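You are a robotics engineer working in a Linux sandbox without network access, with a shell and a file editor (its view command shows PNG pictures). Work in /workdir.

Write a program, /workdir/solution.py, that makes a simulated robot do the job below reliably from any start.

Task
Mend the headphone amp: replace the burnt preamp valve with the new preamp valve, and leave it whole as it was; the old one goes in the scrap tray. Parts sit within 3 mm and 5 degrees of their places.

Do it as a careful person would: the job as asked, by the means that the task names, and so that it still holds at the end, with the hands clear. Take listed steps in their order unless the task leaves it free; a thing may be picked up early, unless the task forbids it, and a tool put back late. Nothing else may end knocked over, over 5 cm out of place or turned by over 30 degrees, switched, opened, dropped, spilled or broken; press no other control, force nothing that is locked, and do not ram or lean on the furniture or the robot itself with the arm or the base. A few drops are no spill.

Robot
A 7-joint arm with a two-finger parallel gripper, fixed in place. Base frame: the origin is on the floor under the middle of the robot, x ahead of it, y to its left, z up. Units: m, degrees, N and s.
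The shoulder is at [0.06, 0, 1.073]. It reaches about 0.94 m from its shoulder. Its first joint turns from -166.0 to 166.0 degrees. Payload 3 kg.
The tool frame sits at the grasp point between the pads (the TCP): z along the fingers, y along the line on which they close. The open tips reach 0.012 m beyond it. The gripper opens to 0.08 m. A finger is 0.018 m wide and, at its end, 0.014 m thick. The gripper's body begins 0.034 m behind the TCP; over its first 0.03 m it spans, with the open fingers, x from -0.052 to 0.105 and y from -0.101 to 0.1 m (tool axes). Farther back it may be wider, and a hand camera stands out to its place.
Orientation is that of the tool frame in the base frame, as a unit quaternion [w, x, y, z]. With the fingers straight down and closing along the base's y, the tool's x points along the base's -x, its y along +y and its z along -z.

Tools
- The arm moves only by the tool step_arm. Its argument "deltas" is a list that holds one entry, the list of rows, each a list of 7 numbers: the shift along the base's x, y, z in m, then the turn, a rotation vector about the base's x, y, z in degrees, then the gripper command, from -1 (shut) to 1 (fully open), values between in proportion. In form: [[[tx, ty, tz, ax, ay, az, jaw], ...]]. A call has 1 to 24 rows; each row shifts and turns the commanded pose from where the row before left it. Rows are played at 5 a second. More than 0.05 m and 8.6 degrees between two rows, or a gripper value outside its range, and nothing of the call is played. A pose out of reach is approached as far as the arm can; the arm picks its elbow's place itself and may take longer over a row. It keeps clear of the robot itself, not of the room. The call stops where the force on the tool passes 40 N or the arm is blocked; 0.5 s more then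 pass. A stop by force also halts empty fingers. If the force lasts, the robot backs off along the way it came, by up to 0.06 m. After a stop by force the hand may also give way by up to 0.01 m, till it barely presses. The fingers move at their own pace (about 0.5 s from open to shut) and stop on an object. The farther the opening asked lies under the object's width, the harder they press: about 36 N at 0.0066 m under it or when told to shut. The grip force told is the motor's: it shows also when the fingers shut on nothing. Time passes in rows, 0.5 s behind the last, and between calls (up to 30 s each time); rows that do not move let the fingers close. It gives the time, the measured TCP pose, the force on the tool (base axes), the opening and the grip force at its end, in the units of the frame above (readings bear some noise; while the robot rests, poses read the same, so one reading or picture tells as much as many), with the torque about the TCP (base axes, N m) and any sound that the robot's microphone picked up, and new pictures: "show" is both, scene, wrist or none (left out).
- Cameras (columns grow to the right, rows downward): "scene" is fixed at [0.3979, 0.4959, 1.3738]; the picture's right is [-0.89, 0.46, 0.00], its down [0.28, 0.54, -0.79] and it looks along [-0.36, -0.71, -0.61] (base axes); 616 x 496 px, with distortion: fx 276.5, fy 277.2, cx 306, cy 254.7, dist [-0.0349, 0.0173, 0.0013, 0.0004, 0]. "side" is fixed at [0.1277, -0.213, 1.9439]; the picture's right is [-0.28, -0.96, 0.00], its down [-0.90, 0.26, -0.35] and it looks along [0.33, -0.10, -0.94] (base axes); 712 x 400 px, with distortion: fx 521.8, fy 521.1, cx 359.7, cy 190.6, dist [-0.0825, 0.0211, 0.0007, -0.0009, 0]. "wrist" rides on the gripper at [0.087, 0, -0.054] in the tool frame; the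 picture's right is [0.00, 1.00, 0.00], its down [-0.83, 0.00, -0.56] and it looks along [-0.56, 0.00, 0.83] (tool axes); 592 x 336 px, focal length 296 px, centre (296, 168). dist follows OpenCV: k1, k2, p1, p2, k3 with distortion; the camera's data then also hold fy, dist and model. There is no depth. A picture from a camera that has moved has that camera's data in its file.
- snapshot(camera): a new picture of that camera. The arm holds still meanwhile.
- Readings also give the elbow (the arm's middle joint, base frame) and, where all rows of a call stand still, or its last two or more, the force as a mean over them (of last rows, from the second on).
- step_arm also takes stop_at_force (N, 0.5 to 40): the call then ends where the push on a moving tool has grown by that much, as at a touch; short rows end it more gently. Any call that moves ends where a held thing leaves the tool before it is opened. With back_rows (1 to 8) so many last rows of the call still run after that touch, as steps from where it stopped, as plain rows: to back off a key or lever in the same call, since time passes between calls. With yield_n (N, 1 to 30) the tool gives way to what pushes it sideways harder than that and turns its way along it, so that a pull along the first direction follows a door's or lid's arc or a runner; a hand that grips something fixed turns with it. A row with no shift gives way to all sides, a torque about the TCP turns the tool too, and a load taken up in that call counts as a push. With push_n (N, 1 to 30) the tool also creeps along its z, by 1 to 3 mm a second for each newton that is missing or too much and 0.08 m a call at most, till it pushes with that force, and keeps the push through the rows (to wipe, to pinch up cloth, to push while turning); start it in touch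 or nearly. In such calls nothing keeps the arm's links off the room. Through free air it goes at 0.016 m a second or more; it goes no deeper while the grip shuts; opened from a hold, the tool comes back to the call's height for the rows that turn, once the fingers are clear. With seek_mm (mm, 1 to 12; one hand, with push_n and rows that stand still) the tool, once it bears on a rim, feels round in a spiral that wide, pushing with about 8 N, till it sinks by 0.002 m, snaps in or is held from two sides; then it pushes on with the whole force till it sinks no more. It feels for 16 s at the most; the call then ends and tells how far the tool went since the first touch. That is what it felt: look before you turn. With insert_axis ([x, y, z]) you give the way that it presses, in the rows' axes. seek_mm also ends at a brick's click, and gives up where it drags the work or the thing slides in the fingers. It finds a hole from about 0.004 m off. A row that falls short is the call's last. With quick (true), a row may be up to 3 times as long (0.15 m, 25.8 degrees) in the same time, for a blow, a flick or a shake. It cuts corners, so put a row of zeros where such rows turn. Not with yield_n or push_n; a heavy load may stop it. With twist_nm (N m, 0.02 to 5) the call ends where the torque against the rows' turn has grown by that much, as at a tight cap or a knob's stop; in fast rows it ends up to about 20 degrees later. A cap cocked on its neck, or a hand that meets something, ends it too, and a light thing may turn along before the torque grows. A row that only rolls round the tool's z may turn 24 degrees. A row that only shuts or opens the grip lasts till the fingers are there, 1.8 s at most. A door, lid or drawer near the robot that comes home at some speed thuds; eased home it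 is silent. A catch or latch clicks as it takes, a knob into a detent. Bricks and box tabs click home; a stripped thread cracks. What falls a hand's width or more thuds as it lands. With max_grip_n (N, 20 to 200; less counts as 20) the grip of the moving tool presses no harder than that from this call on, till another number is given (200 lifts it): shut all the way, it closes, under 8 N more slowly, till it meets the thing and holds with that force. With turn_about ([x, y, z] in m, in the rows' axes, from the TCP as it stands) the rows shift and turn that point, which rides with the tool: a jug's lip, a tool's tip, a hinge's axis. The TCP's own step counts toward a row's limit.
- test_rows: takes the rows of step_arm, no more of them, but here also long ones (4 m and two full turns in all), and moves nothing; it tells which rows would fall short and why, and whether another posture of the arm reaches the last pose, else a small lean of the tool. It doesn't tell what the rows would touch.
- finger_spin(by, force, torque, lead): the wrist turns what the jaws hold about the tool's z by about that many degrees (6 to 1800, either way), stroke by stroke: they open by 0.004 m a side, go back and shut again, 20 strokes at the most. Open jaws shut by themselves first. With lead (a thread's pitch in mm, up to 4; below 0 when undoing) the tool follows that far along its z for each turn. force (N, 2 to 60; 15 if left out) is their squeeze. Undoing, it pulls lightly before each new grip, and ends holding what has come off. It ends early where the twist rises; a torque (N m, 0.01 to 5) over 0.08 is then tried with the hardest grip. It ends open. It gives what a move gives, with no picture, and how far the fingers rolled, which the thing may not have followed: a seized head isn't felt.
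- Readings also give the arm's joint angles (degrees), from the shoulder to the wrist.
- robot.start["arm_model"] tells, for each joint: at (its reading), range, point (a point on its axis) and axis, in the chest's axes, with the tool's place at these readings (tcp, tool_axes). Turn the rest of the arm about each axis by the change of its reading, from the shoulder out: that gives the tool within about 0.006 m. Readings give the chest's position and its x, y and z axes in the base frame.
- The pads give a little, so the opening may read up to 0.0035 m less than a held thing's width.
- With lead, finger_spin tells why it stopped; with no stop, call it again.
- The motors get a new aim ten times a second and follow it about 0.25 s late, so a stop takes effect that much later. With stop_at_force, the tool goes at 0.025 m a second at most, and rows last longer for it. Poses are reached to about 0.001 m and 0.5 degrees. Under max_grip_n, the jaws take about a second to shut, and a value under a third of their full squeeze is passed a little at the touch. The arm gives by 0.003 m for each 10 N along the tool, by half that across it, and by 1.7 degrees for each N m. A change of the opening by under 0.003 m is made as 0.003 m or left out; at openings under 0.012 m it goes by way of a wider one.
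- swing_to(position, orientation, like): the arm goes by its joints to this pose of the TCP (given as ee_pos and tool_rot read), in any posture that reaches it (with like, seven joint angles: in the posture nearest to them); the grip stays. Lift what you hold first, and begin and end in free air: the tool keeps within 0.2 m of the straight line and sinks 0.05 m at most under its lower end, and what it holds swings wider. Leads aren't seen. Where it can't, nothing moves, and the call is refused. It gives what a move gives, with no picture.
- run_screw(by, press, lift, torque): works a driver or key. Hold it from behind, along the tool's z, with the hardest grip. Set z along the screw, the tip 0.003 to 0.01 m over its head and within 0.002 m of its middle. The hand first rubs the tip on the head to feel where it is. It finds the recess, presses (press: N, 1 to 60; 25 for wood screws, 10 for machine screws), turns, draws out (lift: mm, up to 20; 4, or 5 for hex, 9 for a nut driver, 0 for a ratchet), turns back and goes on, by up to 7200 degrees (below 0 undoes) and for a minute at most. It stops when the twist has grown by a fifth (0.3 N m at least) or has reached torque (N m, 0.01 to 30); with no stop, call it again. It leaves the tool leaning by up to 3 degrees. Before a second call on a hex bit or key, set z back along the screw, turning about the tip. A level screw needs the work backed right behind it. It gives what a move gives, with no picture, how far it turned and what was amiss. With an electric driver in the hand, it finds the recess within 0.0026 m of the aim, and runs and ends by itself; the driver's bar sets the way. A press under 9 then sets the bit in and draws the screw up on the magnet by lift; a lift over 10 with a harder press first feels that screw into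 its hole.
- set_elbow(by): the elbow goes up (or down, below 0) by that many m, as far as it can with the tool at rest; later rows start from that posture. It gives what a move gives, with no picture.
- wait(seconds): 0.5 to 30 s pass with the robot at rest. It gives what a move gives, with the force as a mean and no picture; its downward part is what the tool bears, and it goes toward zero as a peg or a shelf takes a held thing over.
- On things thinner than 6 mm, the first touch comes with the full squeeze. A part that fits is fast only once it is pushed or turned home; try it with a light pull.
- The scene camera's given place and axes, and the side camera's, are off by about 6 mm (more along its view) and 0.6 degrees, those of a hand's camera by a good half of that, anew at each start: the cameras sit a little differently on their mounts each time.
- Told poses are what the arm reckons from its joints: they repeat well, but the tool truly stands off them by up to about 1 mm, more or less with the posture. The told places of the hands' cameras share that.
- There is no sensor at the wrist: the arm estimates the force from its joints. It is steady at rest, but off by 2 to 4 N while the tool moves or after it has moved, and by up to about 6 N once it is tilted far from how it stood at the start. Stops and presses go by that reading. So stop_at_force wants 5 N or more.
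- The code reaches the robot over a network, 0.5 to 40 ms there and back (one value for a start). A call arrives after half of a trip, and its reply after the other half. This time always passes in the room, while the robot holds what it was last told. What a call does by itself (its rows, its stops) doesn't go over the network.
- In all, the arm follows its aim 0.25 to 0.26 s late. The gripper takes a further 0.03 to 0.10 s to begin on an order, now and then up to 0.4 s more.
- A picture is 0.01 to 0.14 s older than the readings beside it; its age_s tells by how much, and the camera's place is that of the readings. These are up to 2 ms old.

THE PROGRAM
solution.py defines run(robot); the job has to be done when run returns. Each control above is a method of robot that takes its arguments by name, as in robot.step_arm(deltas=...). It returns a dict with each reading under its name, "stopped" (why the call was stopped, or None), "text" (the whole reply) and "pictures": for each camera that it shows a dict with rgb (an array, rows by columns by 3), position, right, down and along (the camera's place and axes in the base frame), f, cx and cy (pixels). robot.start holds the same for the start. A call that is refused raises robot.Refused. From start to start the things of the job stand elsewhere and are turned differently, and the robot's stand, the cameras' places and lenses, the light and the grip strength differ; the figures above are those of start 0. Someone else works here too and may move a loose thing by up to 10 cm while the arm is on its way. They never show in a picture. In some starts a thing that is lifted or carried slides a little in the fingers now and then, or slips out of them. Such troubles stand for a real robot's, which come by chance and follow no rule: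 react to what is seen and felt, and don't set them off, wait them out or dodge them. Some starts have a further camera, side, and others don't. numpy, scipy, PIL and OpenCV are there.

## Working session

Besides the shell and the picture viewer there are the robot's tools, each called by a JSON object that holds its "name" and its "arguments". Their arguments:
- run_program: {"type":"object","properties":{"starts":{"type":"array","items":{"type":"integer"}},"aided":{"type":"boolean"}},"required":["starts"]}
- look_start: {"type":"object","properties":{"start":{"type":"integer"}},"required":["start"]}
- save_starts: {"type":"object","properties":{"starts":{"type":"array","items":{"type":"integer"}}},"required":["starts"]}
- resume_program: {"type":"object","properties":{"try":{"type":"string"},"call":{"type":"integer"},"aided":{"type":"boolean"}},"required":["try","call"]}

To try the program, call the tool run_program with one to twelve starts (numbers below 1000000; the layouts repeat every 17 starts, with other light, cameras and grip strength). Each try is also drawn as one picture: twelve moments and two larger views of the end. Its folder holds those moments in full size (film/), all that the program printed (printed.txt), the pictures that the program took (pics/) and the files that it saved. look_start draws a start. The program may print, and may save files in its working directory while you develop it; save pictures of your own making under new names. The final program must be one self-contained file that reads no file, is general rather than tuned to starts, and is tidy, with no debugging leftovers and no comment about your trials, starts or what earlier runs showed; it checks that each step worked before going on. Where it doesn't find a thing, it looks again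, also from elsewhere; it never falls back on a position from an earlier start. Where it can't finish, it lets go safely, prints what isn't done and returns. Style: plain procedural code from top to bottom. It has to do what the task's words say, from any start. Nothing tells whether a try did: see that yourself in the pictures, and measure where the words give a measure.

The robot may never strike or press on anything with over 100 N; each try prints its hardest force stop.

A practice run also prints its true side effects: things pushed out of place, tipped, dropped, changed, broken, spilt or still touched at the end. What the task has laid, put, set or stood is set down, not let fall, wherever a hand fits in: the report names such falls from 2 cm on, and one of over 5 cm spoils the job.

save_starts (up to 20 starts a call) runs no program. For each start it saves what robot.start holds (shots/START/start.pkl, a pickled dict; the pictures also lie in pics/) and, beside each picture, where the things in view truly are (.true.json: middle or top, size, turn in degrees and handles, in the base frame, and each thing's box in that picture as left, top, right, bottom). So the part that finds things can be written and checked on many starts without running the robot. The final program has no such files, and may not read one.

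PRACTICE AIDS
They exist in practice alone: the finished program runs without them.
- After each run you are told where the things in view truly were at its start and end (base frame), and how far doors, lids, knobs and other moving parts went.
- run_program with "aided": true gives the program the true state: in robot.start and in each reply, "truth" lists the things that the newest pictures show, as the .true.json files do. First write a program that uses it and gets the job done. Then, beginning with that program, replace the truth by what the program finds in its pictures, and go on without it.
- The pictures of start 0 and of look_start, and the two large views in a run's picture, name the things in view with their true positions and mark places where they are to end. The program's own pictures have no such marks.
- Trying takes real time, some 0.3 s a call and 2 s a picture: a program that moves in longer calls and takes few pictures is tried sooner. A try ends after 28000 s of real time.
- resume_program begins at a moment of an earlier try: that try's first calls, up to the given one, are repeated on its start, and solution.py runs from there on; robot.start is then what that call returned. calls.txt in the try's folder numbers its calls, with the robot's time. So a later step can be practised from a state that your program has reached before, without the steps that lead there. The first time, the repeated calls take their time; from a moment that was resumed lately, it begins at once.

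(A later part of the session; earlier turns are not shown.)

{"name": "run_program", "arguments": {"starts": [7,8,10,11,13,14,15,16], "aided": true}}

```text
start 7: the program ran to its end; ended at 113 s after 60 calls; force stops 0; side effects: none; picture: runs/012_start7/film.png
truly, at the start (base frame, m): headphone amp middle [0.77, 0.212, 0.786], turned -65.0 degrees; valve shield middle [0.751, 0.203, 0.823], turned -65.0 degrees; valve guard middle [0.751, 0.203, 0.845], turned -65.0 degrees; power valve middle [0.729, 0.25, 0.829], turned -65.0 degrees; power valve middle [0.773, 0.156, 0.829], turned -65.0 degrees; new preamp valve middle [0.482, 0.446, 0.75], turned -50.0 degrees; burnt preamp valve middle [0.751, 0.203, 0.821], turned -65.0 degrees; scrap tray inside top [0.402, 0.448, 0.744], turned -23.0 degrees; valve board middle [0.514, 0.379, 0.749], turned -23.0 degrees; scrap tray middle [0.402, 0.448, 0.752], turned -23.0 degrees
truly, at the end (base frame, m): headphone amp middle [0.77, 0.212, 0.786], turned -65.0 degrees; valve shield middle [0.751, 0.203, 0.823], turned -65.0 degrees; valve guard middle [0.751, 0.203, 0.845], turned -65.0 degrees; power valve middle [0.729, 0.25, 0.829], turned -65.0 degrees; power valve middle [0.773, 0.156, 0.829], turned -65.0 degrees; new preamp valve middle [0.482, 0.446, 0.75], turned -50.0 degrees; burnt preamp valve middle [0.751, 0.203, 0.821], turned -65.0 degrees; scrap tray inside top [0.402, 0.448, 0.744], turned -23.0 degrees; valve board middle [0.514, 0.379, 0.749], turned -23.0 degrees; scrap tray middle [0.402, 0.448, 0.752], turned -23.0 degrees; amplifier leaflet middle [0.643, 0.726, 0.873], turned -42.0 degrees
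truly, parts that move: kitchen scale tare button slides from 0 (shut) to 2 (open) mm: -0 at the start, -0 to -0 on the way, -0 at the end
Looking again: the hand has no room to take the new valve.
Looking again: the hand has no room to take the new valve.
Looking again: the hand has no room to take the new valve.
Looking again: the hand has no room to take the new valve.
CRASH o take the {TITLE[name]}")
          ~~~~~~~^^^^^^^^^^^^^^^^^^^^^^^^^^^^^^^^^^^^^^^^^^^^^^^^^^^
  File "solution.py", line 1203, in __init__
    if S['nt'] > 4 or S['t'] > 1000: raise RuntimeError('too many')
                                     ^^^^^^^^^^^^^^^^^^^^^^^^^^^^^^
RuntimeError: too many

start 8: the program ran to its end; ended at 456 s after 264 calls; force stops 0; side effects: none; picture: runs/012_start8/film.png
truly, at the start (base frame, m): headphone amp middle [0.798, 0.173, 0.786], turned -46.0 degrees; valve shield middle [0.783, 0.158, 0.823], turned -46.0 degrees; valve guard middle [0.783, 0.158, 0.845], turned -46.0 degrees; power valve middle [0.747, 0.196, 0.829], turned -46.0 degrees; power valve middle [0.819, 0.121, 0.829], turned -46.0 degrees; new preamp valve middle [0.561, 0.389, 0.76], turned 171.0 degrees; burnt preamp valve middle [0.783, 0.158, 0.821], turned -46.0 degrees; scrap tray inside top [0.455, 0.453, 0.744], turned -47.0 degrees
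truly, at the end (base frame, m): headphone amp middle [0.798, 0.173, 0.786], turned -46.0 degrees; valve shield middle [0.782, 0.158, 0.823], turned -45.0 degrees; valve guard middle [0.783, 0.158, 0.845], turned -45.0 degrees; power valve middle [0.747, 0.196, 0.829], turned -46.0 degrees; power valve middle [0.819, 0.121, 0.829], turned -46.0 degrees; new preamp valve middle [0.783, 0.158, 0.821], turned -132.0 degrees; burnt preamp valve middle [0.454, 0.457, 0.754], turned -137.0 degrees; scrap tray inside top [0.455, 0.453, 0.744], turned -47.0 degrees; teal band t-shirt middle [1.049, 0.242, 0.772], its own corners (two of the hem, then the upper outer ends) [[0.996, 0.183, 0.741], [1.042, 0.24, 0.741], [1.154, 0.207, 0.741], [0.956, 0.258, 0.741]], the middle of its top edge [1.124, 0.285, 0.745], 21% lying open; valve board middle [0.55, 0.348, 0.749], turned -57.0 degrees; jacket middle [1.004, 0.484, 1.23], turned -40.0 degrees
truly, parts that move: kitchen scale tare button slides from 0 (shut) to 2 (open) mm: -0 at the start, -0 to -0 on the way, -0 at the end
The amp is mended.

start 10: the program ran to its end; ended at 120 s after 62 calls; force stops 0; side effects: none; picture: runs/012_start10/film.png
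truly, at the start (base frame, m): headphone amp middle [0.829, 0.112, 0.786], turned -17.0 degrees; valve shield middle [0.823, 0.093, 0.823], turned -17.0 degrees; valve guard middle [0.823, 0.093, 0.845], turned -17.0 degrees; power valve middle [0.773, 0.108, 0.829], turned -17.0 degrees; power valve middle [0.873, 0.077, 0.829], turned -17.0 degrees; new preamp valve middle [0.573, 0.343, 0.757], turned 146.0 degrees; scrap tray inside top [0.474, 0.451, 0.744], turned -43.0 degrees; scrap tray middle [0.474, 0.451, 0.752], turned -43.0 degrees; valve board middle [0.545, 0.346, 0.749], turned -45.0 degrees
truly, at the end (base frame, m): headphone amp middle [0.829, 0.112, 0.786], turned -17.0 degrees; valve shield middle [0.823, 0.093, 0.823], turned -17.0 degrees; valve guard middle [0.823, 0.093, 0.845], turned -17.0 degrees; power valve middle [0.773, 0.108, 0.829], turned -17.0 degrees; power valve middle [0.873, 0.077, 0.829], turned -17.0 degrees; new preamp valve middle [0.573, 0.343, 0.757], turned 146.0 degrees; scrap tray inside top [0.474, 0.451, 0.744], turned -43.0 degrees; valve board middle [0.545, 0.346, 0.749], turned -45.0 degrees; scrap tray middle [0.474, 0.451, 0.752], turned -43.0 degrees; amplifier leaflet middle [0.677, 0.687, 0.873], turned -48.0 degrees
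truly, parts that move: kitchen scale tare button slides from 0 (shut) to 2 (open) mm: -0 at the start, -0 to -0 on the way, -0 at the end; heated propagator lamp switch turns from 0 (shut) to 48 (open) degrees: -0 at the start, -0 to -0 on the way, -0 at the end; heated propagator warmth selector turns from 0 (shut) to 150 (open) degrees: 0 at the start, 0 to 0 on the way, 0 at the end
Looking again: the hand has no room to take the new valve.
Looking again: the hand has no room to take the new valve.
Looking again: the hand has no room to take the new valve.
Looking again: the hand has no room to take the new valve.
CRASH o take the {TITLE[name]}")
          ~~~~~~~^^^^^^^^^^^^^^^^^^^^^^^^^^^^^^^^^^^^^^^^^^^^^^^^^^^
  File "solution.py", line 1203, in __init__
    if S['nt'] > 4 or S['t'] > 1000: raise RuntimeError('too many')
                                     ^^^^^^^^^^^^^^^^^^^^^^^^^^^^^^
RuntimeError: too many

start 11: the program ran to its end; ended at 644 s after 348 calls; force stops 0; side effects: none; picture: runs/012_start11/film.png
truly, at the start (base frame, m): headphone amp middle [0.654, -0.457, 0.786], turned -38.0 degrees; valve shield middle [0.642, -0.473, 0.823], turned -38.0 degrees; valve guard middle [0.642, -0.473, 0.845], turned -38.0 degrees; power valve middle [0.601, -0.441, 0.829], turned -38.0 degrees; power valve middle [0.682, -0.505, 0.829], turned -38.0 degrees; new preamp valve middle [0.527, -0.243, 0.756], turned -101.0 degrees; scrap tray inside top [0.564, -0.11, 0.744], turned -91.0 degrees
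truly, at the end (base frame, m): headphone amp middle [0.654, -0.457, 0.786], turned -38.0 degrees; valve shield middle [0.642, -0.473, 0.823], turned -43.0 degrees; valve guard middle [0.641, -0.473, 0.845], turned -38.0 degrees; power valve middle [0.601, -0.441, 0.829], turned -38.0 degrees; power valve middle [0.682, -0.505, 0.829], turned -38.0 degrees; new preamp valve middle [0.642, -0.474, 0.821], turned 156.0 degrees; burnt preamp valve middle [0.564, -0.105, 0.754], turned -178.0 degrees; scrap tray inside top [0.564, -0.11, 0.744], turned -91.0 degrees; jacket middle [1.002, -0.467, 1.23], turned -85.0 degrees; teal band t-shirt middle [0.863, -0.671, 0.772], its own corners (two of the hem, then the upper outer ends) [[0.784, -0.675, 0.741], [0.856, -0.667, 0.741], [0.912, -0.769, 0.741], [0.808, -0.594, 0.741]], the middle of its top edge [0.947, -0.693, 0.745], 21% lying open; valve board middle [0.582, -0.246, 0.749], turned -100.0 degrees
truly, parts that move: kitchen scale tare button slides from 0 (shut) to 2 (open) mm: -0 at the start, -0 to -0 on the way, -0 at the end; toaster browning dial turns from 0 (shut) to 250 (open) degrees: 100 at the start, 100 to 100 on the way, 100 at the end; toaster cancel button slides from 0 (shut) to 2 (open) mm: -0 at the start, -0 to -0 on the way, -0 at the end; toaster lever slides from 0 (shut) to 76 (open) mm: -0 at the start, -0 to -0 on the way, -0 at the end
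Looking again: the valve guard slipped out of the fingers.
The amp is mended.

start 13: the program ran to its end; ended at 383 s after 199 calls; force stops 0; side effects: headamp shield on the floor; picture: runs/012_start13/film.png
truly, at the start (base frame, m): headphone amp middle [0.684, -0.434, 0.786], turned -94.0 degrees; valve shield middle [0.664, -0.432, 0.823], turned -94.0 degrees; valve guard middle [0.664, -0.432, 0.845], turned -94.0 degrees; power valve middle [0.667, -0.381, 0.829], turned -94.0 degrees; power valve middle [0.661, -0.484, 0.829], turned -94.0 degrees; new preamp valve middle [0.552, -0.22, 0.759], turned -178.0 degrees; scrap tray inside top [0.564, -0.057, 0.744], turned -102.0 degrees
truly, at the end (base frame, m): headphone amp middle [0.684, -0.434, 0.786], turned -94.0 degrees; valve shield middle [0.512, 0.297, 0.016], turned 143.0 degrees; valve guard middle [0.435, -0.26, 0.795], turned 135.0 degrees; power valve middle [0.667, -0.381, 0.829], turned -94.0 degrees; power valve middle [0.661, -0.484, 0.829], turned -94.0 degrees; new preamp valve middle [0.595, -0.196, 0.78], turned 176.0 degrees; burnt preamp valve middle [0.664, -0.432, 0.821], turned -94.0 degrees; scrap tray inside top [0.564, -0.057, 0.744], turned -102.0 degrees; amplifier leaflet middle [0.923, -0.049, 0.873], turned -87.0 degrees; jacket middle [1.002, -0.417, 1.23], turned -85.0 degrees
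truly, parts that move: kitchen scale tare button slides from 0 (shut) to 2 (open) mm: -0 at the start, -0 to -0 on the way, -0 at the end; toaster browning dial turns from 0 (shut) to 250 (open) degrees: 100 at the start, 100 to 100 on the way, 100 at the end; toaster cancel button slides from 0 (shut) to 2 (open) mm: -0 at the start, -0 to -0 on the way, -0 at the end
Looking again: the valve guard slipped out of the fingers.
Looking again: the valve shield slipped out of the fingers.
CRASH 
                                             ~~~~~~^^^^^^^^^^^^^^^^^^^^^^^^^^^^^^^^^^^^
  File "solution.py", line 510, in search
    score += np.log(like) * weights.get(key, 1 / (len(spots) - 2))
                                             ~~^~~~~~~~~~~~~~~~~~
ZeroDivisionError: division by zero

start 14: the program ran to its end; ended at 118 s after 60 calls; force stops 0; side effects: none; picture: runs/012_start14/film.png
truly, at the start (base frame, m): headphone amp middle [0.636, 0.301, 0.786], turned 1.0 degrees; valve shield middle [0.637, 0.28, 0.823], turned 1.0 degrees; valve guard middle [0.637, 0.28, 0.845], turned 1.0 degrees; power valve middle [0.585, 0.279, 0.829], turned 1.0 degrees; power valve middle [0.689, 0.281, 0.829], turned 1.0 degrees; new preamp valve middle [0.453, 0.408, 0.756], turned 46.0 degrees; scrap tray inside top [0.403, 0.536, 0.744], turned -54.0 degrees; kitchen scale tare button middle [0.07, 0.77, 0.899], slid to -0.0 (shut 0.0, open 0.002)
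truly, at the end (base frame, m): headphone amp middle [0.636, 0.301, 0.786], turned 1.0 degrees; valve shield middle [0.637, 0.28, 0.823], turned 1.0 degrees; valve guard middle [0.637, 0.28, 0.845], turned 1.0 degrees; power valve middle [0.585, 0.279, 0.829], turned 1.0 degrees; power valve middle [0.689, 0.281, 0.829], turned 1.0 degrees; new preamp valve middle [0.453, 0.408, 0.756], turned 46.0 degrees; scrap tray inside top [0.403, 0.536, 0.744], turned -54.0 degrees; valve board middle [0.474, 0.426, 0.749], turned -50.0 degrees; scrap tray middle [0.403, 0.536, 0.752], turned -54.0 degrees; amplifier leaflet middle [0.624, 0.759, 0.873], turned -47.0 degrees
truly, parts that move: kitchen scale tare button slides from 0 (shut) to 2 (open) mm: -0 at the start, -0 to -0 on the way, -0 at the end
Looking again: the hand has no room to take the new valve.
Looking again: the hand has no room to take the new valve.
Looking again: the hand has no room to take the new valve.
Looking again: the hand has no room to take the new valve.
CRASH o take the {TITLE[name]}")
          ~~~~~~~^^^^^^^^^^^^^^^^^^^^^^^^^^^^^^^^^^^^^^^^^^^^^^^^^^^
  File "solution.py", line 1203, in __init__
    if S['nt'] > 4 or S['t'] > 1000: raise RuntimeError('too many')
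                                     ^^^^^^^^^^^^^^^^^^^^^^^^^^^^^^
RuntimeError: too many

start 15: the program ran to its end; ended at 468 s after 259 calls; force stops 0; side effects: none; picture: runs/012_start15/film.png
truly, at the start (base frame, m): headphone amp middle [0.539, -0.569, 0.786], turned -150.0 degrees; valve shield middle [0.529, -0.551, 0.823], turned -150.0 degrees; valve guard middle [0.529, -0.551, 0.845], turned -150.0 degrees; power valve middle [0.574, -0.526, 0.829], turned -150.0 degrees; power valve middle [0.484, -0.577, 0.829], turned -150.0 degrees; new preamp valve middle [0.638, -0.119, 0.755], turned -137.0 degrees; burnt preamp valve middle [0.529, -0.551, 0.821], turned -150.0 degrees; scrap tray inside top [0.599, 0.042, 0.744], turned -83.0 degrees; valve board middle [0.58, -0.09, 0.749], turned -90.0 degrees
truly, at the end (base frame, m): headphone amp middle [0.539, -0.569, 0.786], turned -150.0 degrees; valve shield middle [0.53, -0.552, 0.823], turned -151.0 degrees; valve guard middle [0.529, -0.552, 0.845], turned -150.0 degrees; power valve middle [0.574, -0.526, 0.829], turned -150.0 degrees; power valve middle [0.484, -0.577, 0.829], turned -150.0 degrees; new preamp valve middle [0.529, -0.551, 0.821], turned 177.0 degrees; burnt preamp valve middle [0.598, 0.043, 0.754], turned 9.0 degrees; scrap tray inside top [0.599, 0.042, 0.744], turned -83.0 degrees; teal band t-shirt middle [0.863, -0.521, 0.772], its own corners (two of the hem, then the upper outer ends) [[0.784, -0.525, 0.741], [0.856, -0.517, 0.741], [0.912, -0.619, 0.741], [0.808, -0.444, 0.741]], the middle of its top edge [0.947, -0.543, 0.745], 21% lying open; heated propagator lamp switch middle [0.53, -0.914, 0.885], turned to -0.0 degrees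 (shut 0.0, open 48.0); heated propagator warmth selector middle [0.45, -0.921, 0.894], turned to 0.0 degrees (shut 0.0, open 150.0); cress seedling middle [0.25, -0.82, 0.913], turned 80.0 degrees
truly, parts that move: kitchen scale tare button slides from 0 (shut) to 2 (open) mm: -0 at the start, -0 to -0 on the way, -0 at the end; heated propagator lamp switch turns from 0 (shut) to 48 (open) degrees: -0 at the start, -0 to -0 on the way, -0 at the end; heated propagator warmth selector turns from 0 (shut) to 150 (open) degrees: 0 at the start, 0 to 0 on the way, 0 at the end
The amp is mended.

start 16: the program ran to its end; ended at 541 s after 301 calls; force stops 0; side effects: none; picture: runs/012_start16/film.png
truly, at the start (base frame, m): headphone amp middle [0.76, 0.048, 0.786], turned -21.0 degrees; valve shield middle [0.752, 0.029, 0.823], turned -21.0 degrees; valve guard middle [0.752, 0.029, 0.845], turned -21.0 degrees; power valve middle [0.704, 0.047, 0.829], turned -21.0 degrees; power valve middle [0.801, 0.01, 0.829], turned -21.0 degrees; new preamp valve middle [0.689, 0.396, 0.758], turned 12.0 degrees; scrap tray inside top [0.585, 0.492, 0.744], turned -51.0 degrees
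truly, at the end (base frame, m): headphone amp middle [0.76, 0.048, 0.786], turned -21.0 degrees; valve shield middle [0.752, 0.029, 0.823], turned -21.0 degrees; valve guard middle [0.752, 0.029, 0.845], turned -21.0 degrees; power valve middle [0.704, 0.047, 0.829], turned -21.0 degrees; power valve middle [0.801, 0.01, 0.829], turned -21.0 degrees; new preamp valve middle [0.753, 0.029, 0.821], turned -20.0 degrees; burnt preamp valve middle [0.587, 0.495, 0.754], turned -138.0 degrees; scrap tray inside top [0.585, 0.492, 0.744], turned -51.0 degrees; cress seedling middle [0.933, -0.368, 0.913], turned 125.0 degrees
truly, parts that move: kitchen scale tare button slides from 0 (shut) to 2 (open) mm: -0 at the start, -0 to -0 on the way, -0 at the end
Looking again: the arm fell short.
Looking again: the arm fell short.
The amp is mended.
```

```bash
cd /workdir && cat build.sh && cat dev.py && cat summ.py && cat sh.py && ls runs | tail -30 && wc -l src/*.py
```

```text
#!/bin/sh
cd /workdir; cat src/a_models.py src/b_vision.py src/c_arm.py src/d_look.py src/e_job.py > final.py
if [ "$1" = final ]; then cp final.py solution.py; else cat final.py dev.py > solution.py; fi
python -m py_compile solution.py && wc -l final.py


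# ================================================================ practice only
import pickle, sys, time, traceback
np.set_printoptions(precision=1, suppress=True, linewidth=200)
LOG = open('log.txt', 'w')
def log(*a):
    print(f"[{S.get('t',0):6.1f} c{S.get('calls',0)}]", *a, file=LOG, flush=True)
TRUE_NAME = dict(guard='valve guard', shield='valve shield', new='new preamp valve', old='burnt preamp valve', amp='headphone amp')
def _note(reply, f=note):
    S['t'] = reply['t']; S['reply'] = reply; S['calls'] = S.get('calls', -1) + 1
    if reply.get('stopped'): log('   STOP', reply['stopped'][:110].replace('the force on the tool changed by as much as was asked','touch').split('; the comm')[0], 'z', reply['ee_pos'][2], 'F', reply['force'], 'gap', reply['finger_gap'])
    if reply.get('sound'): log('   SOUND', reply['sound'])
    return f(reply)
note = _note
def _photo(f=photograph):
    v = f(); n = S['n'] = S.get('n', -1) + 1; v['n'] = n
    if S['t'] > 1100: raise RuntimeError('too long')
    v['truth'] = S['reply'].get('truth'); S['last view'] = v
    d = {k: x for k, x in v.items() if k not in ('tones', 'rgb')}; d['rgb'] = v['rgb'].astype('u1')
    d['PLACE'] = dict(PLACE); d['mount'] = S['mount']; d['bench'] = S.get('bench colour')
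    pickle.dump(d, open(f'v{n:03d}.pkl', 'wb'))
    return v
photograph = _photo
def terr(name, views):
    for v in views[::-1]:
        for t in v.get('truth') or []:
            if t['name'] == TRUE_NAME.get(name) and name != 'amp':
                T = where(name, v['tool']); c = carry(T, (0, 0, dict(guard=.0555, shield=.033).get(name, .030)))
                return f"err {(c - t['centre']) * 1000} lean {lean(T):.1f}/{t['tilt']}"
    return ''
def _agree(name, views, slack, *a, f=agreement, **k):
    b = where(name); r = f(name, views, slack, *a, **k)
    if not S.get('quiet'):
        log('  agree', name, [v['n'] for v in views], f'{r:.2f} col {colour_match(name, views):.2f} moved', (carry(where(name), MIDDLE[name]) - carry(b, MIDDLE[name])) * 1000, turn_between(b, where(name)), terr(name, views))
    return r
agreement = _agree
def _rec(name, views, *a, f=recognise, **k):
    S['quiet'] = True; r = f(name, views, *a, **k); S['quiet'] = False
    log('  recognise', name, [v['n'] for v in views], [(round(s, 2), *np.rint(carry(T, MIDDLE[name]) * 1000).astype(int).tolist()) for s, T in r[:4]])
    return r
recognise = _rec
def _cif(name, view, f=check_in_fingers):
    b = PLACE[name][1]; S['quiet'] = True; f(name, view); a = PLACE[name]; sc = agreement(name, [view], (.001,) * 6, (2,)); PLACE[name] = a; S['quiet'] = False; d = a[1] @ inv(b)
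    log('  in hand', name, view['n'], f'{sc:.2f}', d[:3, 3] * 1000, f'{turn_between(np.eye(4), d)[1]:.1f}', terr(name, [view]))
check_in_fingers = _cif
def _locate(name, f=locate):
    log('locate', name); f(name); log('  found', name, PLACE[name][0], middle(name) * 1000, f'lean {lean(where(name)):.1f} yaw {heading(where(name)[:3,0]):.1f}')
    if name == 'amp': log('  mount', (inv(MOUNT) @ S['mount'])[:3, 3] * 1000, turn_between(np.eye(4), inv(MOUNT) @ S['mount']) * 10)
locate = _locate
def _plan(name, goals, f=plan):
    t = time.process_time(); r = f(name, goals)
    log('  plan', name, f'{r[0]:.1f} {time.process_time() - t:.1f}s', *([r[2][:3, 3] * 1000, f'tilt {180 - lean(r[2]):.0f} hand {180 - lean(r[1] @ r[2]):.0f}', posture(r[1] @ r[2])[0].round()] if r[1] is not None else []))
    return r
plan = _plan
def state(): return f"tcp {S['tool'][:3,3]*1000} F {S['reply']['force']} gap {S['gap']} gf {S['reply']['gripper_force']} J {np.rint(S['reply']['joint angles']).astype(int)}"
def _take(name, *a, f=take):
    log('take', name); f(name, *a); log('  lifted', state())
take = _take
def _put(name, place, f=put):
    log('put', name, place); f(name, place)
put = _put
def _let(name, f=let_go):
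    log('  let go', name, 'foot', where(name)[:3, 3] * 1000, state()); f(name)
let_go = _let
def _play(rows, f=play, **k):
    r = f(rows, **k)
    if 'push_n' in k: log('  push', S['reply']['text'][:260].replace('\n', ' | '))
    return r
play = _play
_T = Trouble
class Trouble(Exception):
    def __init__(self, m):
        log('TROUBLE', m[:60], '|', state()); super().__init__(m); S['nt'] = S.get('nt', 0) + 1
        if S['nt'] > 4 or S['t'] > 1000: raise RuntimeError('too many')
def _run(robot, f=run):
    try: f(robot)
    except Exception: log(traceback.format_exc()); print('CRASH', traceback.format_exc()[-300:])
    log('end', f'cpu {time.process_time():.0f}')
run = _run
import sys,glob,re
for d in sorted(glob.glob(f'/workdir/runs/{sys.argv[1]}_*'),key=lambda d:int(d.split('start')[-1])):
    L=open(d+'/log.txt').read().splitlines(); print('==',d.split('/')[-1],L[-1])
    low={}
    for i,l in enumerate(L):
        if re.search('TROUBLE|REFUSED|SOUND|Traceback|passed its limit|push t|left the|lying',l): print('  ',re.sub(' +',' ',l)[:150])
        m=re.search(r'in hand (\w+) (\d+) ([\d.]+) \[([^\]]*)\] (\S+)',l)
        if m:
            v=[float(x) for x in m[4].split()]
            if max(map(abs,v))>1.2 or abs(float(m[5]))>1.5 or float(m[3])<.35: print('  ',re.sub(' +',' ',l)[:150])
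        m=re.search(r'plan (\w+) (\S+)',l)
        if m and float(m[2])>10: print('  ',re.sub(' +',' ',l)[:150])
import sys,pickle,traceback
src=open('final.py').read(); exec(src)
np.set_printoptions(precision=2, suppress=True, linewidth=170)
def vload(run,n,state=True):
    d=pickle.load(open(f'{run}/v{n:03d}.pkl','rb')); d['rgb']=d['rgb'].astype('f4'); d['tones']=tones(d['rgb'])
    if state:
        PLACE.clear(); PLACE.update(d['PLACE']); S['mount']=d['mount']; S['tool']=d['tool']; S['bench colour']=d['bench']
    return d
def draw(view,names,sc=2):
    im=cv2.resize((255*(view['rgb'][...,::-1]/255)**.8).astype('u1'),None,fx=sc,fy=sc,interpolation=cv2.INTER_CUBIC)
    for k in names:
        try:
            for u in project(view,camera(view),outline(view,k)[0]): cv2.circle(im,tuple(np.round((u+.5)*sc-.5).astype(int)),0 if sc<4 else 1,(0,255,0),-1)
        except Exception: pass
    return im
def crop(view,name,sc=4,w=400,h=400,ov=True):
    im=np.pad(draw(view,[name] if ov else [],sc),((h,h),(w,w),(0,0))); c=(project(view,camera(view),carry(where(name,view['tool']),MIDDLE[name])).clip(0,[592,336])*sc).astype(int)+[w,h]
    return im[c[1]-h//2:c[1]+h//2,c[0]-w//2:c[0]+w//2]
def tile(ims,cols,out='tmp/m.png'):
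    ims=list(ims)
    while len(ims)%cols: ims.append(np.zeros_like(ims[0]))
    cv2.imwrite(out,np.vstack([np.hstack(ims[i:i+cols]) for i in range(0,len(ims),cols)]))
002_start3
003_start3
004_start3
005_start9
006_start0
006_start1
006_start2
006_start4
006_start5
006_start6
006_start7
006_start8
007_start3
008_start3
009_start3
010_start3
011_start0
011_start1
011_start2
011_start3
012_start10
012_start11
012_start13
012_start14
012_start15
012_start16
012_start7
012_start8
  224 src/a_models.py
  315 src/b_vision.py
  165 src/c_arm.py
  172 src/d_look.py
  252 src/e_job.py
 1128 total
```

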